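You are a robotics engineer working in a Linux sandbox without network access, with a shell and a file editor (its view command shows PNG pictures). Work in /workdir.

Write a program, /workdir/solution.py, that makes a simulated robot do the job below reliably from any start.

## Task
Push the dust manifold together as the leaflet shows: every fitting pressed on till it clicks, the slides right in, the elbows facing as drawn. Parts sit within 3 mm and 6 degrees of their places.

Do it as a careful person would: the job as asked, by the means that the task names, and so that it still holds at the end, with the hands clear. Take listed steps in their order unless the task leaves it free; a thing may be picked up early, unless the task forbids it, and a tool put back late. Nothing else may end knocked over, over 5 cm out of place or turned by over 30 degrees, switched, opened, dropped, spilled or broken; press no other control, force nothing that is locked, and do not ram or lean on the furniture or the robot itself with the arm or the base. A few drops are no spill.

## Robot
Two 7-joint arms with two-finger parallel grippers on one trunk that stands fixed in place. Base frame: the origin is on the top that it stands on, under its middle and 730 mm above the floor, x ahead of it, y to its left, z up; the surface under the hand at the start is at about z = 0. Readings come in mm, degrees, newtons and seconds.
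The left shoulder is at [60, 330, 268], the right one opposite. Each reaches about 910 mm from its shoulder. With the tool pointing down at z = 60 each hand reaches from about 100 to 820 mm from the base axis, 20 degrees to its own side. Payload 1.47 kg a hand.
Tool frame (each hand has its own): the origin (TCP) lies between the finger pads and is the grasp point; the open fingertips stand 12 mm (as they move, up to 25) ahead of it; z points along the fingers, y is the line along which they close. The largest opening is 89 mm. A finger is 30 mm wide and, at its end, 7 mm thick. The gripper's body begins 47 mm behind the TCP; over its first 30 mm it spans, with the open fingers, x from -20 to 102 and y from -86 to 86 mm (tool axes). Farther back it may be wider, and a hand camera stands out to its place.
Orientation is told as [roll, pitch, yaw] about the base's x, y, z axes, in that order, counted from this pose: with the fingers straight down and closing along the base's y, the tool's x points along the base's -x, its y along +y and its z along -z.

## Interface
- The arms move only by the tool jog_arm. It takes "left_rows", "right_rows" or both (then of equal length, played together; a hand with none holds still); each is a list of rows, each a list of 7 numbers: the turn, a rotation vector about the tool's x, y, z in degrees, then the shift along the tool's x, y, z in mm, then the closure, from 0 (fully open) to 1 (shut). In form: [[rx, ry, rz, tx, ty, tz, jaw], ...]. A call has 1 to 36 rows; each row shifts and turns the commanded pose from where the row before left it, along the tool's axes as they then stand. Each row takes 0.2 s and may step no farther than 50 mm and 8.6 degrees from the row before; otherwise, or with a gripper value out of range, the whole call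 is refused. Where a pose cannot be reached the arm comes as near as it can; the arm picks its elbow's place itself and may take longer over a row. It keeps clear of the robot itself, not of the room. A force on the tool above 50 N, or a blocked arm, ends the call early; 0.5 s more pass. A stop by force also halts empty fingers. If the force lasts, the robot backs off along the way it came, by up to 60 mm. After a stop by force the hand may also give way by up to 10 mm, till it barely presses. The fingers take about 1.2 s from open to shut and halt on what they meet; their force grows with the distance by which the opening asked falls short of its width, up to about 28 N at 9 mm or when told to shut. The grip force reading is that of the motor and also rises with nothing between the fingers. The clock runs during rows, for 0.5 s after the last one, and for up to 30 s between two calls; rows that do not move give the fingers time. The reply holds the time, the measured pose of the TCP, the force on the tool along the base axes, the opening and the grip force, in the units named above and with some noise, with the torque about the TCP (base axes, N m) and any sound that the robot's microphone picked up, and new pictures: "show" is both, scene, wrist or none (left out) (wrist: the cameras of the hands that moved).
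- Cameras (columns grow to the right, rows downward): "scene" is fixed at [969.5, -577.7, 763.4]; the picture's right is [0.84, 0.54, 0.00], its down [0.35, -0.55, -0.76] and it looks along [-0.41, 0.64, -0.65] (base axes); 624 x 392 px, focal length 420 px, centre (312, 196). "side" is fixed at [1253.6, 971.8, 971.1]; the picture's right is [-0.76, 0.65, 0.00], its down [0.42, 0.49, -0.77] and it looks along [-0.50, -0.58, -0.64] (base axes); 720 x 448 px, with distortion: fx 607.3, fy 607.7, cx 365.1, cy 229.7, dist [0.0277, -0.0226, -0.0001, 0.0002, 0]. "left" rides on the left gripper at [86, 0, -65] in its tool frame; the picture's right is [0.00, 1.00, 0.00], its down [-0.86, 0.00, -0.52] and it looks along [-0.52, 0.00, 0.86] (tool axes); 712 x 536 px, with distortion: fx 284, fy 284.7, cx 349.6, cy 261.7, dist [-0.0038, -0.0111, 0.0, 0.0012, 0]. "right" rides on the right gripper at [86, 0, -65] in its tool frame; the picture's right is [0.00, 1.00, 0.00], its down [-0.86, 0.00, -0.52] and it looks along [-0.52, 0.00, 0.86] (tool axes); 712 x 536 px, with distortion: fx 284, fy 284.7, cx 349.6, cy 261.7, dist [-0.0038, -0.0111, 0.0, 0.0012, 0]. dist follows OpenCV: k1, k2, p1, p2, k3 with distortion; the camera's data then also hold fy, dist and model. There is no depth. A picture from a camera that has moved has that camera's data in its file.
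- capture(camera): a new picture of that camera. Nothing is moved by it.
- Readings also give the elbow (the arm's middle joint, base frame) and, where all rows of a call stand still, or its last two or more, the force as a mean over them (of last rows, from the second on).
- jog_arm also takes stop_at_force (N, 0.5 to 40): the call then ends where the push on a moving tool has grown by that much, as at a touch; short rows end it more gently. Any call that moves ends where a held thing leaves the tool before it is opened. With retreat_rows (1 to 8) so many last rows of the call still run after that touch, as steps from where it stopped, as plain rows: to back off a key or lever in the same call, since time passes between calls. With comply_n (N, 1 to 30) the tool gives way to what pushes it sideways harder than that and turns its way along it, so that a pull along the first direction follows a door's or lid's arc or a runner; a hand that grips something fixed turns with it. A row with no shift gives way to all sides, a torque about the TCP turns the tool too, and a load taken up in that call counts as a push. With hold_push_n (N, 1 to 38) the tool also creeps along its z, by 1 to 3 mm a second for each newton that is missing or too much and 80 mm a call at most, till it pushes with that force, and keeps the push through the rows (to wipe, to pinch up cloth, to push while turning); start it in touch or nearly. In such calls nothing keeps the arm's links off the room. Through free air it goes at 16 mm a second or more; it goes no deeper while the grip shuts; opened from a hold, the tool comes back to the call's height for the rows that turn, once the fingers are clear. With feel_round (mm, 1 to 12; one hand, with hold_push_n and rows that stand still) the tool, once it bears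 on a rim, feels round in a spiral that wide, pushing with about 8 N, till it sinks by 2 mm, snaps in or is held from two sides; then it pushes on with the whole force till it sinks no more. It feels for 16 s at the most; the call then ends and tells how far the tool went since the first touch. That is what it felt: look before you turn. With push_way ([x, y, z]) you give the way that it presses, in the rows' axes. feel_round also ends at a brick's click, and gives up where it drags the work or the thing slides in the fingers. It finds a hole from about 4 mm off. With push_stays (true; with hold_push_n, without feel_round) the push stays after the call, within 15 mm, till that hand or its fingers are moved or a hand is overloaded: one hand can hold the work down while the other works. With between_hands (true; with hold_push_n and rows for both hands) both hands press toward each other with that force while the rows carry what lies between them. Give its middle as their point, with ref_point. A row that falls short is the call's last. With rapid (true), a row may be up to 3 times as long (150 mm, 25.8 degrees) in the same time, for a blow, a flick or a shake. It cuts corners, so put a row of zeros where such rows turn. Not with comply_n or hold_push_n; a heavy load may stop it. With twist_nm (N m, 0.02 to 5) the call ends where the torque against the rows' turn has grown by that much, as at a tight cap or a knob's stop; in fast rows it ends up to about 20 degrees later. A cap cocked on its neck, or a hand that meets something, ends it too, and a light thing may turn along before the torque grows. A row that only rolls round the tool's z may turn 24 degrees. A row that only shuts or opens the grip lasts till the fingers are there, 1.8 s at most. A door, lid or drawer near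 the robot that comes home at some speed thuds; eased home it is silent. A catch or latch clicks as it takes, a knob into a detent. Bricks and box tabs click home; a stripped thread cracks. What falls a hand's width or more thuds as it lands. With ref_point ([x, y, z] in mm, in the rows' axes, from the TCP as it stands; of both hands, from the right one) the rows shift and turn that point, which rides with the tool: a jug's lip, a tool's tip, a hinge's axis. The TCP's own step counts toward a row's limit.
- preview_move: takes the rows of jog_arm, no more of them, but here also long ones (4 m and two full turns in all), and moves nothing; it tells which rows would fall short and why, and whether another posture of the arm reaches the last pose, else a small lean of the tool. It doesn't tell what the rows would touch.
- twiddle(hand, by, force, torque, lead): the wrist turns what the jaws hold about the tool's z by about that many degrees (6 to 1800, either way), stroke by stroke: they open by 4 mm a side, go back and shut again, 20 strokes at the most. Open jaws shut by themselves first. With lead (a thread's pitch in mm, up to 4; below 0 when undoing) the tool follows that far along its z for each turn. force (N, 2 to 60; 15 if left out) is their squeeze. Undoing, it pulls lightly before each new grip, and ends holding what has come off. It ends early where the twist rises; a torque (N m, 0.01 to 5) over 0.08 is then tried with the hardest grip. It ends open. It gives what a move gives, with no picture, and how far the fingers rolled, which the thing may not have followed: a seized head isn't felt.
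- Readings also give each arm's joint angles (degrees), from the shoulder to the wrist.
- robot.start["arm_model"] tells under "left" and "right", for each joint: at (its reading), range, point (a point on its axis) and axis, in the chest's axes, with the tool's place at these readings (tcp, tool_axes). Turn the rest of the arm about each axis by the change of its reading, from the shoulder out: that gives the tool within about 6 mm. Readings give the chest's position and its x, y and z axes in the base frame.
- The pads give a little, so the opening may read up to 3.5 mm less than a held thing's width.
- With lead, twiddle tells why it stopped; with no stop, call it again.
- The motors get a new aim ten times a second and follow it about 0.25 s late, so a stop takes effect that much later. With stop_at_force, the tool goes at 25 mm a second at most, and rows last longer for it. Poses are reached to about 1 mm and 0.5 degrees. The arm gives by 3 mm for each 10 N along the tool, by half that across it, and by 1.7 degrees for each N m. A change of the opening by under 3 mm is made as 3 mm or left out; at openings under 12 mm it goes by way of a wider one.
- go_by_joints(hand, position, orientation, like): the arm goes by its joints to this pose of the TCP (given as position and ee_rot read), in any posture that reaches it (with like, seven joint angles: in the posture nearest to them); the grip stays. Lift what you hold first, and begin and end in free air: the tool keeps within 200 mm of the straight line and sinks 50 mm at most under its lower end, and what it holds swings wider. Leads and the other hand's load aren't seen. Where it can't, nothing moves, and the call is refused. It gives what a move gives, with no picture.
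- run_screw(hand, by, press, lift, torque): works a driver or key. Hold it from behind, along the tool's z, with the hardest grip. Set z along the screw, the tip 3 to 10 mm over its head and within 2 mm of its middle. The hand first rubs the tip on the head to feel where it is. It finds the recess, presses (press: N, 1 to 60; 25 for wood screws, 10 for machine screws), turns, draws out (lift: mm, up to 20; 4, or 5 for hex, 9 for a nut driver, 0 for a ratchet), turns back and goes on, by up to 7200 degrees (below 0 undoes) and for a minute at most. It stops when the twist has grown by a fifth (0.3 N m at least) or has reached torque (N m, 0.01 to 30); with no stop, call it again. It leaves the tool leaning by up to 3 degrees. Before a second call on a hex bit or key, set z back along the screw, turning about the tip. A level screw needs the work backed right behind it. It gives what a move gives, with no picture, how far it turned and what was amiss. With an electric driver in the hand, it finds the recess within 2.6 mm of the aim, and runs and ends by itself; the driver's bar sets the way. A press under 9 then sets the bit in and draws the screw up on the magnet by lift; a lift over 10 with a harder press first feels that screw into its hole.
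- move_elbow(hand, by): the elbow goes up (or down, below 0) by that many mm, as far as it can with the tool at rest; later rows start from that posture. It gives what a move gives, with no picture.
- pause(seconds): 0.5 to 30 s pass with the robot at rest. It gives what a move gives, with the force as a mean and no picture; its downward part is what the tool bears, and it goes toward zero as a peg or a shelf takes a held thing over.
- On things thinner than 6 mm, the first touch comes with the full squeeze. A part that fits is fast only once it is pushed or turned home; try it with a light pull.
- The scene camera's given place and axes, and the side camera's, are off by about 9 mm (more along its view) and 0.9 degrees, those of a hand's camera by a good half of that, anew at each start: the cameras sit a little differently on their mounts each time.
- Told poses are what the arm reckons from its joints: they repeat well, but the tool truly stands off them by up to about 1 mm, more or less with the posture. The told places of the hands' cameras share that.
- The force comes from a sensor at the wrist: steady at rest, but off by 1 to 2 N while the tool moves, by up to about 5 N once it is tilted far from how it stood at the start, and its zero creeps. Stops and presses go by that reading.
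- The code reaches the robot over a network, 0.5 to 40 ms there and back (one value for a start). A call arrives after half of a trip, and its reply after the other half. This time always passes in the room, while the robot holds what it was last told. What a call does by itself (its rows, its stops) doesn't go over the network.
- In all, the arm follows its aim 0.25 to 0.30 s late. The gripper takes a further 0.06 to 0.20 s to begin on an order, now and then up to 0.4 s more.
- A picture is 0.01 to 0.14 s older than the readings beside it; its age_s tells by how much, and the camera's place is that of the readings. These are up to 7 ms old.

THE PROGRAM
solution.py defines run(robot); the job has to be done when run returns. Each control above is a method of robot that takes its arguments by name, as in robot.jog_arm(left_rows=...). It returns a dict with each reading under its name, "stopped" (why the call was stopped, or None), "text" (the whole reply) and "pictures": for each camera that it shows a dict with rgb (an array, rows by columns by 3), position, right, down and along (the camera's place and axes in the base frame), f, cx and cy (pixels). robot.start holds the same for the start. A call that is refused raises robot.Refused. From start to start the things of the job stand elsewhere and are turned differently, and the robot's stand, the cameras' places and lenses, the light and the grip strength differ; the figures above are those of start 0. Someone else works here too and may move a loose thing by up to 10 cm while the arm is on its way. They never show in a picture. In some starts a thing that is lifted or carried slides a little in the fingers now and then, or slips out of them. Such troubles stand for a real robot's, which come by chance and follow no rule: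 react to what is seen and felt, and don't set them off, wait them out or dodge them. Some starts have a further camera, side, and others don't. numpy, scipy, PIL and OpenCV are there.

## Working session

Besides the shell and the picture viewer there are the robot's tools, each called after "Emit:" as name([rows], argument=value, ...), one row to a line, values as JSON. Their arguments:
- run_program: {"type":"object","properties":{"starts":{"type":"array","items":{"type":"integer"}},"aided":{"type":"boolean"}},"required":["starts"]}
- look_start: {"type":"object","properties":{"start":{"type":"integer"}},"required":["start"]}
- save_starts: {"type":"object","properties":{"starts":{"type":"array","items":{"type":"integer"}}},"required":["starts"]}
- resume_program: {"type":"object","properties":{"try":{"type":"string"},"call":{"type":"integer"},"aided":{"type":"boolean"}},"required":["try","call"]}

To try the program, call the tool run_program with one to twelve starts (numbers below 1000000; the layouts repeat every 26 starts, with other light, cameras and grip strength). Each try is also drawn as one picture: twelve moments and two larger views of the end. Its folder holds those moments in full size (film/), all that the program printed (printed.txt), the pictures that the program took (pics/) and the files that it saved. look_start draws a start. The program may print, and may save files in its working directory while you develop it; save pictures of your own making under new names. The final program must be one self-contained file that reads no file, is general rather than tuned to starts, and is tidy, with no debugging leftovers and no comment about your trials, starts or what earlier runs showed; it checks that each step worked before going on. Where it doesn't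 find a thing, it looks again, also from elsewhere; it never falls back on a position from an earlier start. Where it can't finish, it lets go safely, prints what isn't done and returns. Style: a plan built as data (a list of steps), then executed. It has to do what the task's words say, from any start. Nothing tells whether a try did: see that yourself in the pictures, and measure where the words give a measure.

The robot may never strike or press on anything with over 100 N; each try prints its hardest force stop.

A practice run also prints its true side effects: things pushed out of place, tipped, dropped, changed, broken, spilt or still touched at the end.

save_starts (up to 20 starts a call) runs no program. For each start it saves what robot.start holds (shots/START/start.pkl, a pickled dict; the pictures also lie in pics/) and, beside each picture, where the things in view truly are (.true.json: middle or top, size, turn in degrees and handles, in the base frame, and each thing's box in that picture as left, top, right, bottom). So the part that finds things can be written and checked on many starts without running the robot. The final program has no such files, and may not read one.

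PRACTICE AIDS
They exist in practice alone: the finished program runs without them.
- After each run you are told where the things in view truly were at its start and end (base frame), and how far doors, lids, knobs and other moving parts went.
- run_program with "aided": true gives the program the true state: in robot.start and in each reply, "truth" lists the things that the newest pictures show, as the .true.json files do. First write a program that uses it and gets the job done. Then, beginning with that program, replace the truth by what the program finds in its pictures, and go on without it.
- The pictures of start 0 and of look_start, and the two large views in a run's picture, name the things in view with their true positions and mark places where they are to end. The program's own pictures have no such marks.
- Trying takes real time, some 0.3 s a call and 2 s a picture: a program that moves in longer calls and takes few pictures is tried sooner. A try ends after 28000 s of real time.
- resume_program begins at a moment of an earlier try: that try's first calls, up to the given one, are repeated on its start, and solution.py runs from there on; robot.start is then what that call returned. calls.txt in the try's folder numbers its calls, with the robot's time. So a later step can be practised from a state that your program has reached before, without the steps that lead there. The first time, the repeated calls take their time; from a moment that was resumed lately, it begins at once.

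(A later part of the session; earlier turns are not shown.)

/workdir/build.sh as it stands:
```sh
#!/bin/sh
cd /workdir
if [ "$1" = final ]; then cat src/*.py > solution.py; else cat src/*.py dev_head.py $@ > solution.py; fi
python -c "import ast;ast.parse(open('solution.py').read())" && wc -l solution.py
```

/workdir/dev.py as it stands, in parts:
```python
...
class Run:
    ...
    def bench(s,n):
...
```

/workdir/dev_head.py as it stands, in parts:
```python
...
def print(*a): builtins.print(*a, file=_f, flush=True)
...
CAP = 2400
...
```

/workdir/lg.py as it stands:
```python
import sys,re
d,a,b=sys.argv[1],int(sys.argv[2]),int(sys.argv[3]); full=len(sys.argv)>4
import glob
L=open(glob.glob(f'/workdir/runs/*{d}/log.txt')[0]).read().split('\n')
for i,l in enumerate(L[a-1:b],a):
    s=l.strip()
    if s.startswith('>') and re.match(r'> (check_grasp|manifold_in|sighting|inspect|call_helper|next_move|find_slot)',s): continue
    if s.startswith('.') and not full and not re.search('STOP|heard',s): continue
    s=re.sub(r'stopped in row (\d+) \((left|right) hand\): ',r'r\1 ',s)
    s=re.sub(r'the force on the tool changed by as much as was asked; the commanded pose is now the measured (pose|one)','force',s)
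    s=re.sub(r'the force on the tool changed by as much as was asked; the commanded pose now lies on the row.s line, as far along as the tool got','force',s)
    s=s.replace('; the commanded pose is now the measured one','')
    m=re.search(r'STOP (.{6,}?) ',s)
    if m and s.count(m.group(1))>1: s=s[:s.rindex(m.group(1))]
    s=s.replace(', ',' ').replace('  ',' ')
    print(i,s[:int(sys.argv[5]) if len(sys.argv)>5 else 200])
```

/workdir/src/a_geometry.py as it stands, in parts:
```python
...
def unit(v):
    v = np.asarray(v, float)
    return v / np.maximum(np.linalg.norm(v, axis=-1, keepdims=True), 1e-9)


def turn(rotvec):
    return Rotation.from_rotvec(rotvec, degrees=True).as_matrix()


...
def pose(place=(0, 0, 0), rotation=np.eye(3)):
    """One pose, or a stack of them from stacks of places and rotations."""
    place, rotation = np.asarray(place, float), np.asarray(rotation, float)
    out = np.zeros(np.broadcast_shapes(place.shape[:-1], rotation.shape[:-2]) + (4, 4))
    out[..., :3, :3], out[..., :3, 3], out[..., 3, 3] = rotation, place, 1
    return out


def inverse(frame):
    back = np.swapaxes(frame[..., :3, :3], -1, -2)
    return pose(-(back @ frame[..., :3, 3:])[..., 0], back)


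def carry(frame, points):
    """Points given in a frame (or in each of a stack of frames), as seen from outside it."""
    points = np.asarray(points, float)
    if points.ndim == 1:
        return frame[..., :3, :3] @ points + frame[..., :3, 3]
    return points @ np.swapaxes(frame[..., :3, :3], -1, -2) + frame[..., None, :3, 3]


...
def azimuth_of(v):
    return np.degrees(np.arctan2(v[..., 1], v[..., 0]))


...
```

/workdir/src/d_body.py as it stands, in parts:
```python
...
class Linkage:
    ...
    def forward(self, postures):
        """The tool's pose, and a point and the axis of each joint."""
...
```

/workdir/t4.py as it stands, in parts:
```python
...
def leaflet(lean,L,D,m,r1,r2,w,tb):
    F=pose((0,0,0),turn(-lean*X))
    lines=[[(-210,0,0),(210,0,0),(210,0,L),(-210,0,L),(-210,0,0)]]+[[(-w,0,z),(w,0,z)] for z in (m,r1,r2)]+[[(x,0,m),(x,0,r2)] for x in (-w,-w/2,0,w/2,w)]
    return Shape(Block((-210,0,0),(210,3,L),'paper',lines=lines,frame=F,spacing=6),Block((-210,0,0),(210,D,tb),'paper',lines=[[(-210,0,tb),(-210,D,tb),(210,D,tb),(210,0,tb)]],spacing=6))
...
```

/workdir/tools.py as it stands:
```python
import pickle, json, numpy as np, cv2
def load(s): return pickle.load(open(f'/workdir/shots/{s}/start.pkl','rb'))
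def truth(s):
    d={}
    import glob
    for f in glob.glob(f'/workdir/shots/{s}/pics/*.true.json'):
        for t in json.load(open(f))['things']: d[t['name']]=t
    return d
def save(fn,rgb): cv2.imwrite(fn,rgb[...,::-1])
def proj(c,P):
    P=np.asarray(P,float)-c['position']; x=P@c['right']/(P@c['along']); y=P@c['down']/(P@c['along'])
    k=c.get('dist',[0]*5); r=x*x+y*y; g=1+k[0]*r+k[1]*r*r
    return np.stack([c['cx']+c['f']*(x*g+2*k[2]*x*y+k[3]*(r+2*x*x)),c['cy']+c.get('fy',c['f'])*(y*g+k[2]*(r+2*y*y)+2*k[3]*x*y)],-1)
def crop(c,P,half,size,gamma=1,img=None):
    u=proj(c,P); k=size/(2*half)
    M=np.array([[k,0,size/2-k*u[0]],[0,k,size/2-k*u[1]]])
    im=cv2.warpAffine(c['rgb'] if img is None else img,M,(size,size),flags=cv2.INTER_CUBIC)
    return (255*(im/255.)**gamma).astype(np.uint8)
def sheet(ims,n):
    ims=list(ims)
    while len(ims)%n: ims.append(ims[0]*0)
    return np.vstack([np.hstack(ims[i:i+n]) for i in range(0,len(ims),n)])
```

```bash
cd /workdir && export OMP_NUM_THREADS=1 OPENBLAS_NUM_THREADS=1 && grep "CFG\|TOUCH\|arm f\|REFUSED\|Trace" runs/018_start128/log.txt | cut -c1-170 && cat > t26.py <<'E'
from dev import *
import re
R=Run('016_start128'); b=R.bench(list(R.steps)[0]); k=b.rig.arms[1].linkage
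def frame2(k,q):
    T,P,A=k.forward(np.array(q)); u=unit(P[2]-P[1]); s=-np.sign(k.shoulder[1])*A[1]; return pose(P[1],np.transpose([u,s,np.cross(u,s)])), P, A
edge=carry(b.leaflet.pose@pose(rotation=turn(-30*X)),[(x,0,305) for x in np.arange(-210,211,5)])
for l in open('runs/018_start128/log.txt'):
    if 'TOUCH' in l:
        q=eval(re.search(r'\[.*?\]',l).group(0)); F,P,A=frame2(k,q); E=carry(inverse(F),edge)
        print(np.round(q[:3],1),re.search(r'up to (\d+)',l).group(1),'N',[E[abs(E[:,1]-s).argmin()].round().astype(int).tolist() for s in(-45,0,60,120)])
print(b.leaflet.middle, azimuth_of(b.leaflet.pose[:3,0]))
E
python t26.py
```

```text
 CFG 38 -35 [  38.    43.6  -35.    35.     0.    30.  -147.1] 9.583034607043558 [799.3 -26.8 628.1]
 REFUSED go_by_joints go_by_joints was refused: it found no way there; nothing moved
 REFUSED go_by_joints go_by_joints was refused: it found no way there; nothing moved
 TOUCH [37.0, 53.0, -32.2, 34.2, -3.3, 30.6, -146.1] ['the right upper arm leant on something, up to 4 N']
 TOUCH [37.2, 53.2, -32.2, 35.1, -3.6, 30.2, -146.0] ['the right upper arm leant on something, up to 7 N']
 CFG 38 30 [  38.    43.6   30.    35.     0.    30.  -145.1] 9.58303460704353 [560.2 300.1 615.9]
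 TOUCH [38.4, 53.4, 29.3, 34.3, 0.7, 30.4, -145.4] ['the right upper arm leant on something, up to 4 N']
 TOUCH [38.4, 54.0, 29.3, 34.2, 0.7, 30.5, -145.4] ['the right upper arm leant on something, up to 10 N']
 CFG 20 0 [  20.    27.4    0.    35.     0.    30.  -144.4] 9.457178569468468 [716.6 -91.  797. ]
 TOUCH [18.3, 52.0, 4.6, 35.1, -5.7, 30.0, -142.2] ['the right upper arm leant on something, up to 12 N']
 TOUCH [18.3, 52.4, 4.6, 35.6, -5.7, 29.6, -142.1] ['the right upper arm leant on something, up to 11 N']
 CFG 5 0 [   5.    10.     0.    35.     0.    30.  -142.5] 5.316678505528529 [ 566.7 -285.6  981.8]
 TOUCH [5.0, 42.0, 0.1, 35.6, -0.3, 29.7, -142.1] ['the right upper arm leant on something, up to 7 N']
 TOUCH [5.0, 42.6, 0.2, 35.8, -0.4, 29.5, -142.0] ['the right upper arm leant on something, up to 5 N']
 CFG 55 -50 [  55.    56.2  -50.    35.     0.    30.  -141.4] 9.573609392423862 [751.  153.4 506.9]
 TOUCH [53.4, 58.6, -44.3, 34.5, -7.3, 30.2, -138.7] ['the right upper arm leant on something, up to 6 N']
 TOUCH [53.5, 58.9, -44.1, 35.1, -7.5, 30.0, -138.6] ['the right upper arm leant on something, up to 10 N']
 CFG 70 -60 [  70.    59.8  -60.    35.     0.    30.  -138.2] 9.796400901743198 [633.1 290.1 503.2]
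 TOUCH [68.5, 66.8, -52.8, 34.6, -10.0, 30.3, -134.6] ['the right upper arm leant on something, up to 10 N']
 TOUCH [69.9, 68.1, -57.3, 36.2, -4.4, 29.2, -136.4] ['the right upper arm leant on something, up to 32 N']
 CFG -12 0 [ -12.    10.     0.    35.     0.    30.  -136.4] -10.959899498314336 [ 557.5 -435.7  981.8]
 TOUCH [-12.1, 44.6, 0.2, 35.4, -0.4, 29.6, -136.1] ['the right upper arm leant on something, up to 4 N']
 TOUCH [-12.1, 45.7, 0.3, 35.6, -0.6, 29.5, -136.2] ['the right upper arm leant on something, up to 5 N']
[ 37.   53.  -32.2] 4 N [[89, -43, -71], [85, 2, -68], [80, 61, -64], [76, 101, -62]]
[ 37.2  53.2 -32.2] 7 N [[90, -43, -71], [86, 1, -68], [80, 61, -64], [77, 101, -62]]
[38.4 53.4 29.3] 4 N [[89, -46, -70], [86, -1, -68], [82, 59, -65], [79, 99, -63]]
[38.4 54.  29.3] 10 N [[90, -46, -69], [87, -1, -67], [82, 59, -64], [79, 99, -62]]
[18.3 52.   4.6] 12 N [[109, -45, -89], [93, 1, -76], [71, 59, -59], [49, 118, -42]]
[18.3 52.4  4.6] 11 N [[110, -45, -89], [93, 1, -76], [71, 59, -59], [49, 118, -42]]
[ 5.  42.   0.1] 7 N [[115, -46, -133], [90, 1, -105], [59, 59, -70], [28, 118, -36]]
[ 5.  42.6  0.2] 5 N [[117, -46, -131], [91, 1, -104], [60, 59, -70], [28, 118, -35]]
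[ 53.4  58.6 -44.3] 6 N [[86, -44, -56], [93, 0, -60], [102, 60, -66], [103, 69, -67]]
[ 53.5  58.9 -44.1] 10 N [[86, -44, -56], [93, 0, -60], [102, 59, -65], [103, 69, -66]]
[ 68.5  66.8 -52.8] 10 N [[89, -46, -42], [109, -1, -50], [124, 35, -57], [124, 35, -57]]
[ 69.9  68.1 -57.3] 32 N [[91, -44, -40], [112, 0, -48], [126, 32, -54], [126, 32, -54]]
[-12.1  44.6   0.2] 4 N [[180, -46, -187], [134, -1, -140], [70, 61, -76], [9, 121, -14]]
[-12.1  45.7   0.3] 5 N [[184, -46, -184], [137, -1, -138], [72, 61, -74], [10, 121, -14]]
[ 262.4  -304.02  132.44] 133.43781634520303
```

```bash
cd /workdir
./build.sh
```

```text
2391 solution.py
```

Emit:
run_program(starts=[105,106,107,108,109,110,111,112,113,114,115,116], aided=true)

```text
start 105: the program ran to its end; ended at 1776 s after 1101 calls; force stops 0; side effects: none; picture: runs/019_start105/film.png
truly, at the start (base frame, mm): dust manifold chamber middle [479.0, 283.0, 39.0], turned 85.0 degrees; red gate slide middle [649.0, 60.0, 20.0], turned 90.0 degrees; yellow gate slide middle [643.0, -129.0, 20.0], turned -45.0 degrees; blue gate slide middle [646.0, -28.0, 20.0], turned -102.0 degrees; red blast gate middle [566.0, 17.0, 31.0], turned 178.0 degrees; large riser pipe middle [659.0, 490.0, 30.0], turned 172.0 degrees; large pipe elbow middle [585.0, 786.0, 20.0], turned -144.0 degrees; yellow blast gate middle [440.0, 77.0, 31.0], turned -120.0 degrees; medium riser pipe middle [447.0, 572.0, 27.0], turned -66.0 degrees; medium pipe elbow middle [596.0, 525.0, 37.0], turned 90.0 degrees; blue blast gate middle [490.0, -142.0, 31.0], turned -11.0 degrees; small riser pipe middle [416.0, 714.0, 21.0], turned 154.0 degrees; small pipe elbow middle [744.0, 600.0, 14.0], turned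 29.0 degrees; green blanking cap middle [424.0, -15.0, 19.0], turned -25.0 degrees; vacuum hose adaptor middle [467.0, -226.0, 23.0], turned 151.0 degrees; manifold leaflet middle [254.0, 314.0, 133.0], turned 89.0 degrees
truly, at the end (base frame, mm): dust manifold chamber middle [479.0, 283.0, 39.0], turned 85.0 degrees; red gate slide middle [526.0, 179.0, 93.0], turned 85.0 degrees; yellow gate slide middle [534.0, 283.0, 93.0], turned 85.0 degrees; blue gate slide middle [545.0, 383.0, 93.0], turned 86.0 degrees; red blast gate middle [512.0, 180.0, 85.0], turned 86.0 degrees; large riser pipe middle [512.0, 180.0, 134.0], turned -80.0 degrees; large pipe elbow middle [511.0, 174.0, 195.0], turned 84.0 degrees; yellow blast gate middle [521.0, 285.0, 85.0], turned 85.0 degrees; medium riser pipe middle [521.0, 285.0, 127.0], turned -124.0 degrees; medium pipe elbow middle [527.0, 284.0, 176.0], turned 85.0 degrees; blue blast gate middle [530.0, 384.0, 85.0], turned 84.0 degrees; small riser pipe middle [530.0, 384.0, 119.0], turned 97.0 degrees; small pipe elbow middle [530.0, 390.0, 157.0], turned 83.0 degrees; green blanking cap middle [423.0, 238.0, 73.0], turned 9.0 degrees; vacuum hose adaptor middle [432.0, 347.0, 96.0], turned 174.0 degrees; featherboard leaflet middle [46.0, -620.0, 133.0], turned 90.0 degrees

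start 106: the simulator could not run this start; take another

start 107: the program ran to its end; ended at 2401 s after 1428 calls; force stops 0; side effects: none; picture: runs/019_start107/film.png
truly, at the start (base frame, mm): dust manifold chamber middle [423.0, -30.0, 39.0], turned 90.0 degrees; red gate slide middle [613.0, -275.0, 20.0], turned -84.0 degrees; yellow gate slide middle [575.0, -416.0, 20.0], turned 28.0 degrees; blue gate slide middle [543.0, -343.0, 20.0], turned 86.0 degrees; red blast gate middle [446.0, -337.0, 31.0], turned 86.0 degrees; large riser pipe middle [426.0, 260.0, 30.0], turned -160.0 degrees; large pipe elbow middle [382.0, 338.0, 29.0], turned -49.0 degrees; yellow blast gate middle [452.0, -252.0, 31.0], turned 86.0 degrees; medium riser pipe middle [332.0, 194.0, 26.0], turned 158.0 degrees; medium pipe elbow middle [497.0, 220.0, 26.0], turned 79.0 degrees; blue blast gate middle [455.0, -457.0, 31.0], turned -50.0 degrees; small riser pipe middle [351.0, 294.0, 23.0], turned 140.0 degrees; small pipe elbow middle [538.0, 411.0, 23.0], turned 176.0 degrees; green blanking cap middle [306.0, -269.0, 19.0], turned -84.0 degrees; vacuum hose adaptor middle [338.0, -428.0, 32.0], turned -62.0 degrees; pipe fitting board middle [448.0, 308.0, 11.0], turned 93.0 degrees
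truly, at the end (base frame, mm): dust manifold chamber middle [432.0, -31.0, 39.0], turned 89.0 degrees; red gate slide middle [486.0, -132.0, 93.0], turned 89.0 degrees; yellow gate slide middle [563.0, 105.0, 11.0], turned -54.0 degrees; blue gate slide middle [505.0, 73.0, 93.0], turned 90.0 degrees; red blast gate middle [473.0, -132.0, 85.0], turned 90.0 degrees; large riser pipe middle [473.0, -132.0, 134.0], turned -132.0 degrees; large pipe elbow middle [346.0, -379.0, 29.0], turned 71.0 degrees; yellow blast gate middle [474.0, -27.0, 85.0], turned 90.0 degrees; medium riser pipe middle [474.0, -27.0, 127.0], turned -106.0 degrees; medium pipe elbow middle [497.0, 220.0, 26.0], turned 79.0 degrees; blue blast gate middle [475.0, 73.0, 85.0], turned 89.0 degrees; small riser pipe middle [475.0, 73.0, 119.0], turned 60.0 degrees; small pipe elbow middle [538.0, 411.0, 23.0], turned 176.0 degrees; green blanking cap middle [379.0, -81.0, 73.0], turned -4.0 degrees; vacuum hose adaptor middle [381.0, 30.0, 97.0], turned 9.0 degrees; pipe fitting board middle [448.0, 308.0, 11.0], turned 93.0 degrees
CRASH ows]}, **options)
           ~~~~~~~~~~~~~^^^^^^^^^^^^^^^^^^^^^^^^^^^^^^^^^^^^^^^^^^^^^^^^^^^^^^^^^^^^^^^^^^^^^^^^^^^^^^^^^^^^^^^^^^^^^^^
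  File "solution.py", line 2313, in _logged
    if self.reading['t'] > CAP: raise Overtime()
                                ^^^^^^^^^^^^^^^^
<run_path>.Overtime

start 108: the simulator could not run this start; take another

start 109: the simulator could not run this start; take another

start 110: the simulator could not run this start; take another

start 111: the simulator could not run this start; take another

start 112: the program ran to its end; ended at 2403 s after 1203 calls; force stops 0; side effects: dust box on the floor; dust gate red on the floor; dust gate yellow on the floor; dust gate blue on the floor; dust slide blue on the floor; dust outlet on the floor; picture: runs/019_start112/film.png
truly, at the start (base frame, mm): dust manifold chamber middle [442.0, -23.0, 39.0], turned 85.0 degrees; red gate slide middle [609.0, -215.0, 19.0], turned 61.0 degrees; yellow gate slide middle [573.0, -385.0, 20.0], turned -97.0 degrees; blue gate slide middle [542.0, -325.0, 20.0], turned 90.0 degrees; red blast gate middle [476.0, -440.0, 31.0], turned -106.0 degrees; large riser pipe middle [540.0, 319.0, 31.0], turned 82.0 degrees; large pipe elbow middle [444.0, 264.0, 29.0], turned 41.0 degrees; yellow blast gate middle [465.0, -245.0, 31.0], turned -9.0 degrees; medium riser pipe middle [326.0, 252.0, 27.0], turned -120.0 degrees; medium pipe elbow middle [481.0, 204.0, 26.0], turned 47.0 degrees; blue blast gate middle [367.0, -310.0, 31.0], turned -81.0 degrees; small riser pipe middle [333.0, 423.0, 22.0], turned 149.0 degrees; small pipe elbow middle [599.0, 268.0, 22.0], turned -101.0 degrees; green blanking cap middle [372.0, -237.0, 19.0], turned 166.0 degrees; vacuum hose adaptor middle [346.0, -412.0, 31.0], turned 95.0 degrees; blast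 gate board middle [450.0, -325.0, 5.0], turned 90.0 degrees
truly, at the end (base frame, mm): dust manifold chamber middle [1740.0, 227.0, -650.0], turned 38.0 degrees; red gate slide middle [347.0, -380.0, 20.0], turned -60.0 degrees; yellow gate slide middle [472.0, -208.0, 15.0], turned -114.0 degrees; blue gate slide middle [1816.0, 384.0, -725.0], turned -70.0 degrees; red blast gate middle [1643.0, 188.0, -704.0], turned 38.0 degrees; large riser pipe middle [540.0, 319.0, 31.0], turned 82.0 degrees; large pipe elbow middle [444.0, 264.0, 29.0], turned 41.0 degrees; yellow blast gate middle [1725.0, 253.0, -705.0], turned 38.0 degrees; medium riser pipe middle [326.0, 252.0, 27.0], turned -120.0 degrees; medium pipe elbow middle [481.0, 204.0, 26.0], turned 47.0 degrees; blue blast gate middle [1804.0, 314.0, -706.0], turned 37.0 degrees; small riser pipe middle [299.0, 55.0, 27.0], turned 106.0 degrees; small pipe elbow middle [599.0, 268.0, 22.0], turned -101.0 degrees; green blanking cap middle [1737.0, 149.0, -671.0], turned 79.0 degrees; vacuum hose adaptor middle [1827.0, 212.0, -694.0], turned -127.0 degrees; manifold leaflet middle [159.0, 10.0, 133.0], turned 90.0 degrees
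CRASH y_joints", hand=self.side, position=tool[:3, 3].tolist(),
                            orientation=angles.tolist(), like=posture.tolist())
  File "solution.py", line 2313, in _logged
    if self.reading['t'] > CAP: raise Overtime()
                                ^^^^^^^^^^^^^^^^
<run_path>.Overtime

start 113: the program ran to its end; ended at 2402 s after 1388 calls; force stops 0; side effects: dust elbow red is still touched; picture: runs/019_start113/film.png
truly, at the start (base frame, mm): dust manifold chamber middle [409.0, 51.0, 39.0], turned 48.0 degrees; red gate slide middle [370.0, -241.0, 20.0], turned -126.0 degrees; yellow gate slide middle [223.0, -367.0, 20.0], turned 133.0 degrees; blue gate slide middle [291.0, -256.0, 20.0], turned 46.0 degrees; red blast gate middle [221.0, -189.0, 31.0], turned 46.0 degrees; large riser pipe middle [823.0, 277.0, 30.0], turned 34.0 degrees; large pipe elbow middle [753.0, 249.0, 29.0], turned 152.0 degrees; yellow blast gate middle [257.0, -113.0, 31.0], turned -144.0 degrees; medium riser pipe middle [530.0, 249.0, 26.0], turned -33.0 degrees; medium pipe elbow middle [724.0, 159.0, 26.0], turned 96.0 degrees; blue blast gate middle [156.0, -131.0, 31.0], turned -180.0 degrees; small riser pipe middle [702.0, 334.0, 24.0], turned -103.0 degrees; small pipe elbow middle [857.0, 214.0, 23.0], turned 178.0 degrees; green blanking cap middle [179.0, -314.0, 19.0], turned 39.0 degrees; vacuum hose adaptor middle [32.0, -227.0, 23.0], turned -118.0 degrees; manifold leaflet middle [206.0, 208.0, 99.0], turned 59.0 degrees
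truly, at the end (base frame, mm): dust manifold chamber middle [409.0, 52.0, 39.0], turned 48.0 degrees; red gate slide middle [384.0, -59.0, 93.0], turned 49.0 degrees; yellow gate slide middle [454.0, 19.0, 93.0], turned 48.0 degrees; blue gate slide middle [583.0, 44.0, 30.0], turned 44.0 degrees; red blast gate middle [374.0, -51.0, 85.0], turned 49.0 degrees; large riser pipe middle [374.0, -51.0, 134.0], turned 66.0 degrees; large pipe elbow middle [555.0, 144.0, 281.0], turned -53.0 degrees; yellow blast gate middle [444.0, 27.0, 85.0], turned 48.0 degrees; medium riser pipe middle [444.0, 27.0, 127.0], turned -57.0 degrees; medium pipe elbow middle [448.0, 23.0, 176.0], turned 49.0 degrees; blue blast gate middle [510.0, 102.0, 85.0], turned -42.0 degrees; small riser pipe middle [510.0, 102.0, 119.0], turned 87.0 degrees; small pipe elbow middle [514.0, 106.0, 157.0], turned 49.0 degrees; green blanking cap middle [337.0, 49.0, 73.0], turned 14.0 degrees; vacuum hose adaptor middle [410.0, 131.0, 96.0], turned -59.0 degrees; pipe fitting board middle [699.0, 239.0, 11.0], turned 44.0 degrees
CRASH ows]}, **options)
           ~~~~~~~~~~~~~^^^^^^^^^^^^^^^^^^^^^^^^^^^^^^^^^^^^^^^^^^^^^^^^^^^^^^^^^^^^^^^^^^^^^^^^^^^^^^^^^^^^^^^^^^^^^^^
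  File "solution.py", line 2313, in _logged
    if self.reading['t'] > CAP: raise Overtime()
                                ^^^^^^^^^^^^^^^^
<run_path>.Overtime

start 114: the simulator could not run this start; take another

start 115: the simulator could not run this start; take another

start 116: the simulator could not run this start; take another
```

```bash
cd /workdir; ls runs | grep 019; ls runs/019_start106 runs/019_start108; wc -l runs/019_*/log.txt; ./ov.sh 019; free -m
```

```text
019_start105
019_start106
019_start107
019_start108
019_start109
019_start110
019_start111
019_start112
019_start113
019_start114
019_start115
019_start116
runs/019_start106:
log.txt
pics
printed.txt
solution.py
states.pkl

runs/019_start108:
log.txt
pics
printed.txt
solution.py
states.pkl
  1613 runs/019_start105/log.txt
    39 runs/019_start106/log.txt
  2132 runs/019_start107/log.txt
    50 runs/019_start108/log.txt
    15 runs/019_start109/log.txt
    47 runs/019_start110/log.txt
    16 runs/019_start111/log.txt
  1890 runs/019_start112/log.txt
  2024 runs/019_start113/log.txt
    16 runs/019_start114/log.txt
    49 runs/019_start115/log.txt
    44 runs/019_start116/log.txt
  7935 total
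== 019_start105
  333 red gate | 0.3 l56/1 l56/0 ; 351 HALT sighting the red gate is not where it was ; 1.3 l56/14 l56/15
  429 blue slide | 2.0 l14/0 l14/0 ; 472 HALT slide_in the blue slide or its seat has moved ; 6.0 l14/30 l14/30
  584 yellow slide | 7.1 REST r14/15 r14/15 ; 4.1 l14/0 l14/0
  730 red slide | 1.5 l14/0 l14/0 ; 912 HALT slide_in the red slide does not go into its slot ; 3.9 r14/15 r14/15
  1110 medium riser | 6.1 l32/24 l32/75 ; 1185 insp 2.3/0.3
  1264 small elbow | 7.7 l32/15 l32/43 r28/75 r28/47
  1370 medium elbow | 1.5 l50/1 l50/0 ; 1445 insp 3.2/0.8
  1447 large elbow | 5.4 l47/29 l47/42 r43/51 r43/15 ; press_home ; press_home
  1612 The manifold is complete. | 
  1613 real 2725 cpu 266 calls 1091 pics 202 | 
== 019_start106
== 019_start107
  65 adaptor | 4.0 r36/40 r36/60 ; 90 HALT seat the right arm finds no clear way ; 93 HALT set_down the right arm finds no clear way ; 4.4 l36/40 l36/60 ; 129 HALT check_grasp the adaptor slipped out of the fingers ; 5.6 l36/29 l36/75
  345 yellow gate | 0.5 r48/14 r48/15 ; 419 insp 2.3/3.0
  421 red gate | 1.4 r56/14 r56/15 ; 505 insp 3.4/1.1
  507 blue slide | 2.2 r14/0 r14/0 ; 624 insp 3.3/3.1 ; press_home ; 648 insp 2.3/3.6 ; press_home
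  674 yellow slide | 2.6 r14/0 r14/2 ; 866 HALT slide_in the yellow slide does not go into its slot ; 871 HALT set_down the right arm finds no clear way ; 873 HALT set_down the right arm finds no clear way ; 5.2 r14/15 r14/15 ; 1071 HALT slide_in the yellow slide does not go into its slot ; 8.8 r14/46 r14/45 ; 1188 insp 1.7/1.9 ; press_home ; 1215 insp 2.4/3.7 ; press_home ; 1239 insp 2.6/3.8 ; 2.2 l14/3 l14/2 ; 1280 HALT slide_in the ye
  1301 red slide | 1.8 r14/1 r14/1 ; 1488 HALT slide_in the red slide does not go into its slot ; 7.4 r14/15 r14/15
  1598 yellow slide | NONE ; make_room ; 1611 HALT fit the hands find no way to take the yellow slide to its seat
  1612 small riser | 4.0 r32/9 r32/74 l25/32 l25/0 ; 1648 HALT sighting the small riser is not where it was ; 1650 BIGFORCE ; NONE ; make_room ; 6.5 l25/35 l25/60 ; 1741 HALT manifold_in the chamber cannot be made out ; 5.1 r32/5 r32/35 l25/62 l25/15 ; 1777 HALT pick_up the right arm finds no clear way ; 6.2 r32/5 r32/35 l25/62 l25/15 ; 1794 HALT pick_up the right arm finds no clear way ; 7.1 l25/35 l25/60 ; 1890 insp 3.1/4.2 ; press_hom
  1921 medium riser | 5.1 l32/20 l32/75 ; 1997 insp 1.7/0.7
  2067 small elbow | 3.5 l32/4 l32/52 r28/53 r28/0
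  2087 Traceback (most recent call last): | 
  2132 real 3223 cpu 320 calls 1411 pics 267 | 
== 019_start108
== 019_start109
== 019_start110
== 019_start111
== 019_start112
  271 yellow gate | 0.6 r48/14 r48/15 ; 339 insp 2.2/1.5
  429 blue slide | 2.1 r14/0 r14/0 ; 455 HALT seat the blue slide has slid in the fingers ; 4.6 r14/15 r14/15
  542 yellow slide | 1.9 r14/1 r14/1 ; 627 insp 2.4/1.0 ; press_home ; 653 insp 2.5/2.0 ; press_home ; 677 insp 2.8/2.4 ; 1.8 l14/4 l14/1 ; 704 HALT seat the yellow slide has slid in the fingers ; 2.6 r14/16 r14/14 ; 735 HALT pick_up the right arm finds no clear way ; 3.6 r14/16 r14/14 ; 750 HALT pick_up the right arm finds no clear way ; 7.6 r14/16 r14/14 ; 765 HALT pick_up the right arm finds no clear way ; 8.4 l14/31 l14/29 ; 809 HALT
  849 red slide | 2.0 r14/12 r14/0 ; 885 HALT manifold_in the chamber cannot be made out ; 5.6 r14/0 r14/0 ; 944 HALT manifold_in the chamber cannot be made out ; 953 HALT set_down go_by_joints was refused: it found no way there; nothing moved ; 958 HALT set_down go_by_joints was refused: it found no way there; nothing moved ; 5.5 l14/45 l14/45 ; 1004 HALT manifold_in the chamber cannot be made out ; 3.7 l14/15 l14/15 ; 1059 HALT mani
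  1222 yellow slide | 11.4 l14/30 l14/29 ; 1275 HALT manifold_in the chamber cannot be made out ; 10.7 REST l14/30 l14/30 ; 2.9 r14/15 r14/16 ; 1378 HALT manifold_in the chamber cannot be made out ; 5.3 r14/0 r14/1 ; 1432 HALT manifold_in the chamber cannot be made out ; 9.0 r14/15 r14/16 ; 1476 HALT seat the right arm fell short: stopped (right hand): the held thing left th ; NONE ; make_room ; 1489 HALT fit the hands find no way to take
  1490 red slide | 10.2 r14/15 r14/15 ; 1512 HALT pick_up the red slide could not be gripped ; 12.6 l14/15 l14/15 ; 1527 HALT pick_up the left arm finds no clear way ; 13.6 l14/15 l14/15 ; 1542 HALT pick_up the left arm finds no clear way ; 14.1 r14/15 r14/15 ; 1565 HALT pick_up the red slide could not be gripped ; 17.5 REST l16/0 l16/0 ; 12.4 r14/15 r14/15 ; 1646 HALT manifold_in the chamber cannot be made out ; 9.9 r14/45 r14/45 ; 17
  1723 small riser | 5.4 l25/60 l25/45 ; 1733 HALT pick_up the left arm finds no clear way ; 6.7 l25/46 l25/60 ; 1742 HALT pick_up the left arm finds no clear way ; 5.3 r32/32 r32/79 l25/57 l25/0 ; 1804 HALT manifold_in the chamber cannot be made out ; 1810 HALT set_down the left arm finds no clear way ; 1.0 r25/14 r25/15
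  1844 Traceback (most recent call last): | 
  1890 real 3041 cpu 336 calls 1164 pics 236 | 
== 019_start113
  survey: adaptor err [278.5 354.4   3.3] tilt 86.5/100 yaw 43.3/-118.0
  64 adaptor | 77 unconfirmed ; 5.8 l36/10 l36/90 ; 102 HALT pick_up the left arm finds no clear way ; 8.4 l36/16 l36/43 r36/63 r36/0 ; 161 HALT hand_over the adaptor could not be gripped ; 2.9 l36/25 l36/75 ; 237 insp 2.0/0.9
  483 red gate | 1.0 l56/16 l56/15 ; 501 HALT pick_up the left arm finds no clear way ; 2.0 l56/15 l56/15
  576 blue slide | 2.8 l14/1 l14/0 ; 610 HALT seat the blue slide has slid in the fingers ; 4.6 r14/15 r14/15 ; 667 HALT slide_in the blue slide or its seat has moved ; 4.4 l14/0 l14/0 ; 857 HALT slide_in the blue slide does not go into its slot ; 8.3 l14/1 l14/0 ; 1106 HALT slide_in the blue slide or its seat has moved ; NONE ; make_room ; 1125 HALT fit the hands find no way to take the blue slide to its seat
  1126 yellow slide | 2.4 l14/15 l14/15 ; 1160 HALT check_grasp the yellow slide slipped out of the fingers ; 4.9 l14/15 l14/15 ; 1192 HALT check_grasp the yellow slide slipped out of the fingers ; 6.7 r14/31 r14/30
  1388 blue slide | NONE ; make_room ; 1405 HALT fit the hands find no way to take the blue slide to its seat
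  1406 small riser | 3.8 l25/6 l25/90 ; 1473 insp 1.8/0.3
  1475 medium riser | 4.0 r32/21 r32/75 ; 1539 insp 1.4/1.1
  1541 large riser | 3.1 l40/33 l40/60 ; 1570 HALT seat the left arm finds no clear way ; 1.8 l40/0 l40/0 ; 1664 insp 1.7/0.3
  1666 small elbow | 7.2 l32/26 l32/32 r28/62 r28/15 ; press_home
  1783 medium elbow | 3.8 l39/10 l39/34 r35/62 r35/15 ; 1843 HALT manifold_in the chamber cannot be made out ; 2.2 l50/1 l50/0 ; 1939 insp 2.1/0.6
  1941 large elbow | 4.7 l47/12 l47/74 r43/65 r43/33
  1984 Traceback (most recent call last): | 
  2024 real 3245 cpu 326 calls 1379 pics 239 | 
== 019_start114
== 019_start115
== 019_start116
               total        used        free      shared  buff/cache   available
Mem:            3984         344        3559          13         307        3640
Swap:              0           0           0
```

```bash
cd /workdir && python lg.py 019_start112 596 890 | cut -c1-170
```

```text
626 < manifold_in 0.45 seat [0. 0. 0.1] tilt 0.0
627 < inspect 0.45 0.22 0.59 2.4 mm 1.0 deg err [ 0.2 -0.1 1.3] tilt 2.4/0 yaw 84.4/84.0
628 > press_home
636 < manifold_in 0.46 seat [ 0. -0.1 0.6] tilt 0.0
652 < manifold_in 0.48 seat [-0.1 0.1 0.3] tilt 0.1
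653 < inspect 0.48 0.24 0.55 2.5 mm 2.0 deg err [-0.5 -0.4 0.7] tilt 3.4/1 yaw 84.1/85.0
654 > press_home
660 < manifold_in 0.49 seat [ 0.1 -0.1 0.6] tilt 0.0
676 < manifold_in 0.48 seat [-0.3 0.1 0.3] tilt 0.0
677 < inspect 0.48 0.22 0.53 2.8 mm 2.4 deg err [-0.4 -0.  1. ] tilt 3.8/1 yaw 83.4/85.0
678 > confirm yellow slide
683 < confirm 0.45 True err [-0.7 -1.  2.4] tilt 4.2/1 yaw 86.1/85.0
685 < next_move 1.8 l14/4 l14/1
686 > pick_up
693 < sighting 0.21 0.58 [ 2.2 -0.1 -1. ] [-0.1 1.6 -1.7]
702 < check_grasp 0.24 0.39 [-1.7 -6.7 2.5] [26.8 -4.3 5. ] err [ 7. -1.6 14.5] tilt 30.8/27 yaw 87.8/84.0
703 > seat
704 !! HALT seat the yellow slide has slid in the fingers
705 > let_go
706 > set_down
707 . #484 838s go_ l [731.8 112.7 317.9] F [2.1 1.1 0.5] w 14.3 dq 1 heard: thud thud
708 REFUSED go_by_joints go_by_joints was refused: it found no way there; nothing moved
709 REFUSED go_by_joints go_by_joints was refused: it found no way there; nothing moved
717 < check_grasp 0.15 0.38 [ -1.9 -10.4 -10.9] [-7. -4.1 1.2] err [ 3.6 0.7 13.5] tilt 8.2/74 yaw -118.7/-126.0
718 . #491 850s jog l [232.4 323.9 90.3] F [-0.8 -0.2 0.1] w 14.0 stop=5 STOP r9 force 
719 . #492 851s jog l [232.3 323.8 90.4] F [-1.1 -0.3 -0.1] w 14.0 stop=3 STOP r3 force 
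722 > confirm yellow slide
730 < confirm 0.07 0.15 0.46 0.45 0.45 0.50 0.61 True err [-1.3 0.9 0.8] tilt 0.7/0 yaw -131.3/-132.0
732 < next_move 2.6 r14/16 r14/14
733 > pick_up
735 !! HALT pick_up the right arm finds no clear way
736 > let_go
737 > confirm yellow slide
744 < confirm 0.58 0.60 0.57 True err [-0.3 0.3 0.1] tilt 1.7/0 yaw -131.1/-132.0
746 < next_move 3.6 r14/16 r14/14
747 > pick_up
750 !! HALT pick_up the right arm finds no clear way
751 > let_go
752 > confirm yellow slide
759 < confirm 0.55 0.60 0.59 True err [-0.3 0.4 0.5] tilt 2.2/0 yaw -131.1/-132.0
761 < next_move 7.6 r14/16 r14/14
762 > pick_up
765 !! HALT pick_up the right arm finds no clear way
766 > let_go
767 > confirm yellow slide
774 < confirm 0.53 0.58 0.57 True err [-0.1 0.2 0.6] tilt 2.4/0 yaw -131.1/-132.0
776 < next_move 8.4 l14/31 l14/29
777 > pick_up
782 < sighting 0.54 0.60 [-0.3 -0.1 -0. ] [-0.  0.2 0. ]
791 < check_grasp 0.34 0.40 [ 0. -0.2 -0. ] [ 0.1 0. -0. ] err [0.4 1.2 0.8] tilt 2.2/1 yaw -131.1/-131.0
792 > seat
795 REFUSED go_by_joints go_by_joints was refused: it found no way there; nothing moved
796 REFUSED go_by_joints go_by_joints was refused: it found no way there; nothing moved
803 < call_helper angle 82
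804 > slide_in
809 !! HALT manifold_in the chamber cannot be made out 0.07 0.19 0.13
811 > let_go
812 > set_down
814 REFUSED go_by_joints go_by_joints was refused: it found no way there; nothing moved
816 REFUSED go_by_joints go_by_joints was refused: it found no way there; nothing moved
819 REFUSED go_by_joints go_by_joints was refused: it found no way there; nothing moved
825 < check_grasp 0.25 0.30 [-0. -0.1 -0.1] [-0.1 0. -0. ] err [0.7 0.4 0.4] tilt 0.3/2 yaw -150.0/-150.0
827 . #554 983s jog l [230.6 326.0 37.7] F [-0.5 -0.7 0.5] w 14.0 stop=3 STOP r8 force 
830 > confirm yellow slide
839 < confirm 0.62 0.51 True err [-0.3 0.5 -0. ] tilt 1.7/0 yaw -149.6/-150.0
841 < next_move 8.5 r14/2 r14/1
842 > pick_up
846 !! HALT pick_up the right arm finds no clear way
847 > let_go
848 !! HALT fit the right arm finds no clear way 0.40 0.07 0.19 0.13 0.25 0.30 0.62 0.51
849 > fit red slide
850 > confirm red slide
856 < confirm 0.62 True err [-0.4 0.2 0.6] tilt 12.1/11 yaw 60.7/61.0
858 < next_move 2.0 r14/12 r14/0
859 > pick_up
863 < sighting 0.68 [0. 0.2 0.1] [-0. -0.  0.1]
872 < check_grasp 0.51 0.52 [-0. -0. -0.1] [ 0. -0. 0.] err [-0.3 -0.4 0.2] tilt 12.0/11 yaw 60.8/61.0
873 > seat
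879 < call_helper angle 93
880 > slide_in
885 !! HALT manifold_in the chamber cannot be made out 0.03 0.13 0.09
887 > let_go
888 > set_down
```

View /workdir/runs/019_start112/film.png

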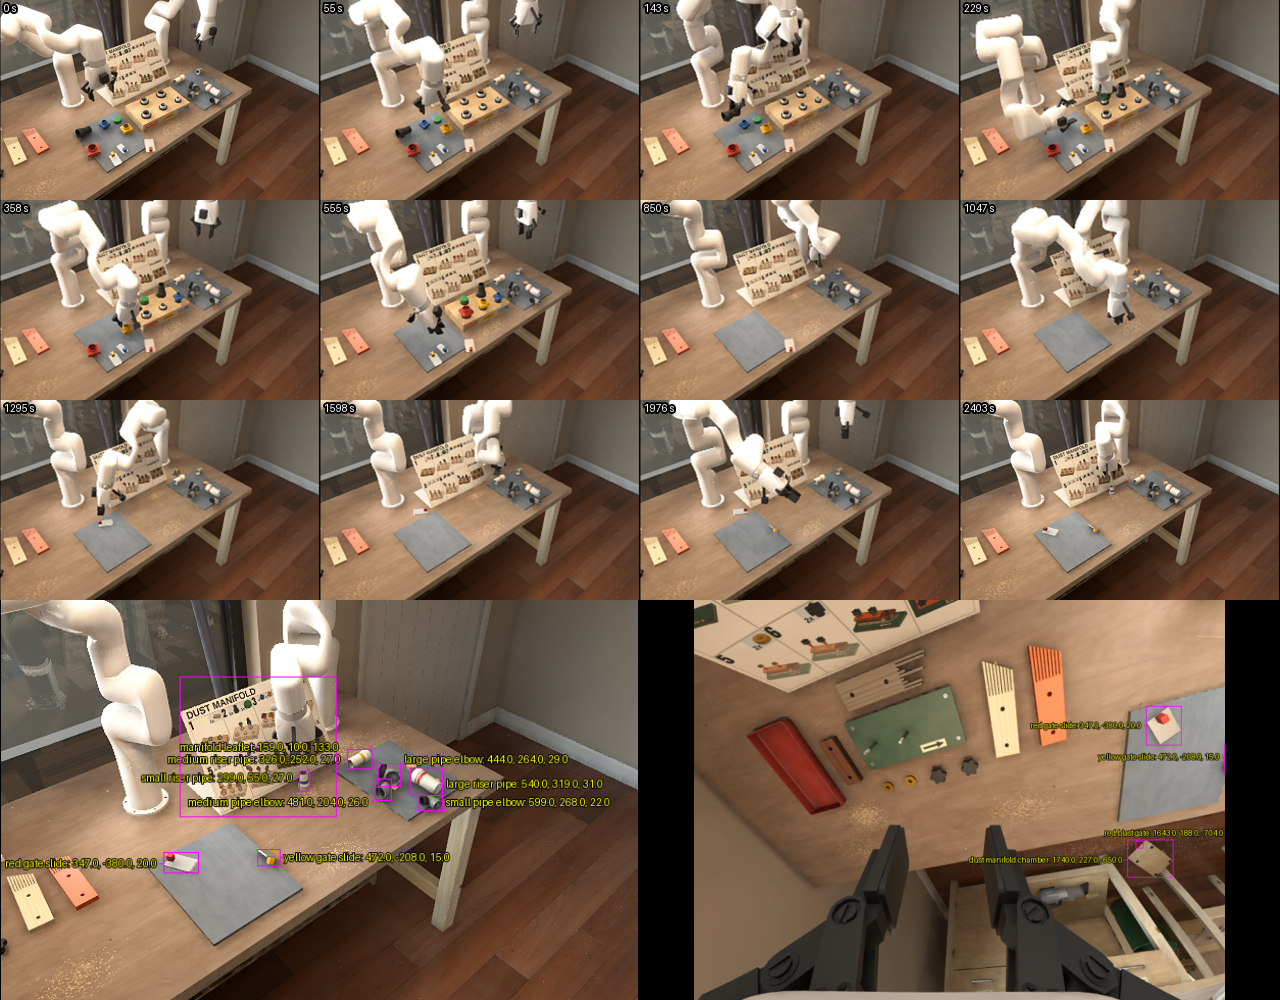

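```bash
cd /workdir && for r in 105 107 112 113; do echo == $r; grep -n "< inspect\|> fit " runs/019_start$r/log.txt | sed 's/  */ /g' | awk '/> fit/{n=$4" "$5; next}{print $1,n,$0}' | cut -d' ' -f1-3,7- | cut -c1-130; done
```

```text
== 105
127: adaptor  0.58 0.51 0.52 0.3 mm 0.1 deg err [ 0.5 -1.2 -0.1] tilt 0.1/0 yaw 84.9/174.0 
193: cap  0.52 0.53 0.56 0.3 mm 0.0 deg err [-1.3 -0.1 -0.2] tilt 0.0/0 yaw 84.8/10.0 
260: blue gate 0.47 0.35 0.34 0.0 mm 0.1 deg err [ 0.9 -0.7 -0.5] tilt 0.1/0 yaw 84.9/85.0 
331: yellow gate 0.36 0.43 0.44 0.1 mm 0.1 deg err [ 1.1 -1.6 -0.5] tilt 0.1/0 yaw 84.9/85.0 
427: red gate 0.45 0.52 0.54 0.2 mm 0.2 deg err [-0.6 -1.4 -0.5] tilt 0.2/0 yaw 85.0/86.0 
582: blue slide 0.51 0.41 0.41 0.3 mm 0.2 deg err [-0.6 0. 0.3] tilt 0.1/1 yaw 85.2/86.0 
728: yellow slide 0.32 0.45 0.33 0.44 0.47 0.2 mm 0.1 deg err [ 1.4 -1.7 0.4] tilt 0.2/0 yaw 85.0/85.0 
1024: red slide 0.38 0.57 0.4 mm 0.3 deg err [-1. 0.1 0.2] tilt 0.2/0 yaw 85.3/85.0 
1108: small riser 0.43 0.46 0.47 0.3 mm 0.1 deg err [-0.1 -0.2 0.4] tilt 0.1/0 yaw 85.1/97.0 
1185: medium riser 0.39 0.45 0.64 2.3 mm 0.3 deg err [-0.6 -3.3 1.6] tilt 0.3/0 yaw 100.5/-124.0 
1262: large riser 0.39 0.54 0.55 0.3 mm 0.2 deg err [ 0.3 -1.8 0.3] tilt 0.2/0 yaw 85.2/-80.0 
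1368: small elbow 0.28 0.40 0.28 0.38 0.43 0.5 mm 0.3 deg err [ 1.6 -0.8 -0.2] tilt 0.2/0 yaw 85.0/83.0 
1445: medium elbow 0.35 0.42 0.48 3.2 mm 0.8 deg err [ 0.1 -0.1 -1.7] tilt 0.6/0 yaw -4.5/85.0 
1549: large elbow 0.37 0.50 0.55 0.3 mm 0.2 deg err [-0.9 0.1 -1.6] tilt 0.2/0 yaw -95.2/84.0 
1578: large elbow 0.43 0.60 0.5 mm 0.4 deg err [ 1.1 -1.5 -1.5] tilt 0.3/0 yaw -95.3/84.0 
1606: large elbow 0.42 0.61 0.3 mm 0.6 deg err [ 1.4 -1.3 -0.9] tilt 0.3/0 yaw -95.2/84.0 
== 107
199: adaptor  0.62 0.49 0.50 0.2 mm 0.1 deg err [-0.3 -1. -0.1] tilt 0.1/0 yaw 90.1/10.0 
266: cap  0.50 0.60 0.3 mm 0.2 deg err [-0.5 -1. 0. ] tilt 0.2/0 yaw 90.1/-3.0 
343: blue gate 0.36 0.47 0.47 0.2 mm 0.1 deg err [-1. -0.9 -0.5] tilt 0.1/0 yaw 90.0/90.0 
419: yellow gate 0.43 0.39 0.47 2.3 mm 3.0 deg err [ 0. -0.1 0.7] tilt 2.5/0 yaw 91.8/90.0 
505: red gate 0.32 0.46 0.33 0.35 0.43 3.4 mm 1.1 deg err [-0.4 0.3 0.1] tilt 1.0/0 yaw 90.1/90.0 
624: blue slide 0.38 0.34 0.55 3.3 mm 3.1 deg err [-0.5 -0.2 1.8] tilt 2.6/1 yaw 91.6/90.0 
648: blue slide 0.46 0.42 0.49 2.3 mm 3.6 deg err [-0.5 -2.7 0.9] tilt 2.9/1 yaw 92.2/90.0 
672: blue slide 0.45 0.45 0.50 0.5 mm 0.2 deg err [ 1. -1.4 0.4] tilt 0.1/1 yaw 89.9/90.0 
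1188: yellow slide 0.37 0.37 0.48 1.7 mm 1.9 deg err [-0.7 0.5 1.2] tilt 1.2/0 yaw 91.2/91.0 
1215: yellow slide 0.37 0.25 0.56 2.4 mm 3.7 deg err [-0.4 0.7 1. ] tilt 2.1/0 yaw 90.0/91.0 
1239: yellow slide 0.38 0.27 0.56 2.6 mm 3.8 deg err [0.3 0.3 0.8] tilt 2.1/0 yaw 90.0/91.0 
1596: red slide 0.28 0.42 0.29 0.48 0.51 0.4 mm 0.2 deg err [-0.1 0.3 1. ] tilt 0.9/0 yaw 89.2/89.0 
1890: small riser 0.40 0.41 0.52 3.1 mm 4.2 deg err [-0.5 1. -1. ] tilt 4.2/0 yaw 95.6/60.0 
1919: small riser 0.46 0.64 0.8 mm 0.1 deg err [ 0.4 -1. -0.1] tilt 0.1/0 yaw 89.1/60.0 
1997: medium riser 0.29 0.41 0.30 0.45 0.55 1.7 mm 0.7 deg err [-0.4 -0. -0.2] tilt 0.7/0 yaw 120.9/-106.0 
2065: large riser 0.38 0.54 0.56 0.1 mm 0.0 deg err [-1. 1.4 0.7] tilt 0.0/0 yaw 89.2/-132.0 
== 112
131: adaptor  0.44 0.46 0.48 0.1 mm 0.1 deg err [-1.6 0.3 0.1] tilt 0.1/1 yaw 84.7/-113.0 
196: cap  0.51 0.63 0.7 mm 0.0 deg err [-0.1 2.2 -0.3] tilt 0.0/0 yaw 84.7/43.0 
269: blue gate 0.54 0.52 0.53 0.2 mm 0.2 deg err [-1.3 0.7 -0.4] tilt 0.2/0 yaw 84.7/85.0 
339: yellow gate 0.39 0.42 0.49 2.2 mm 1.5 deg err [-1.4 0. 0.5] tilt 1.4/0 yaw 84.1/85.0 
427: red gate 0.43 0.51 0.53 0.3 mm 0.2 deg err [-0.8 0.4 -0.3] tilt 0.2/0 yaw 84.5/84.0 
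540: blue slide 0.41 0.45 0.50 0.4 mm 0.2 deg err [-0.5 -1.1 0.5] tilt 0.1/1 yaw 85.0/85.0 
627: yellow slide 0.45 0.22 0.59 2.4 mm 1.0 deg err [ 0.2 -0.1 1.3] tilt 2.4/0 yaw 84.4/84.0 
653: yellow slide 0.48 0.24 0.55 2.5 mm 2.0 deg err [-0.5 -0.4 0.7] tilt 3.4/1 yaw 84.1/85.0 
677: yellow slide 0.48 0.22 0.53 2.8 mm 2.4 deg err [-0.4 -0. 1. ] tilt 3.8/1 yaw 83.4/85.0 
== 113
237: adaptor  0.54 0.38 0.53 2.0 mm 0.9 deg err [ 1. -0.1 1.4] tilt 0.9/1 yaw 48.0/-59.0 
311: cap  0.51 0.51 0.53 0.1 mm 0.0 deg err [ 0.3 -1.1 0. ] tilt 0.0/0 yaw 48.1/13.0 
406: blue gate 0.52 0.52 0.54 0.1 mm 0.2 deg err [ 0.1 -0.4 -0.5] tilt 0.1/0 yaw 47.9/-42.0 
481: yellow gate 0.47 0.61 0.2 mm 0.1 deg err [ 0.2 -0.2 -0.5] tilt 0.1/0 yaw 47.9/48.0 
574: red gate 0.31 0.43 0.31 0.55 0.2 mm 0.1 deg err [ 0.2 -0.5 -0.4] tilt 0.1/0 yaw 48.1/48.0 
1290: yellow slide 0.54 0.59 0.4 mm 0.2 deg err [0.2 0.3 0.3] tilt 0.1/0 yaw 48.4/48.0 
1387: red slide 0.37 0.51 0.55 0.4 mm 0.3 deg err [ 0.1 -1. 0.7] tilt 0.2/0 yaw 48.6/49.0 
1473: small riser 0.40 0.46 0.62 1.8 mm 0.3 deg err [0.4 0.7 1.3] tilt 0.3/0 yaw 41.1/87.0 
1539: medium riser 0.37 0.49 0.57 1.4 mm 1.1 deg err [-0.2 0. 0.5] tilt 1.1/0 yaw 48.1/-57.0 
1664: large riser 0.30 0.41 0.30 0.43 0.54 1.7 mm 0.3 deg err [-0.3 -0.2 1.7] tilt 0.3/0 yaw 48.3/66.0 
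1751: small elbow 0.32 0.36 0.30 0.59 0.6 mm 0.3 deg err [-0.8 -0.7 -0.1] tilt 0.3/0 yaw 48.3/49.0 
1781: small elbow 0.42 0.59 0.8 mm 0.1 deg err [ 0.2 0.3 -0. ] tilt 0.1/0 yaw 48.3/49.0 
1939: medium elbow 0.40 0.47 0.62 2.1 mm 0.6 deg err [-0.1 0.1 0.5] tilt 0.5/0 yaw -41.0/49.0 
```

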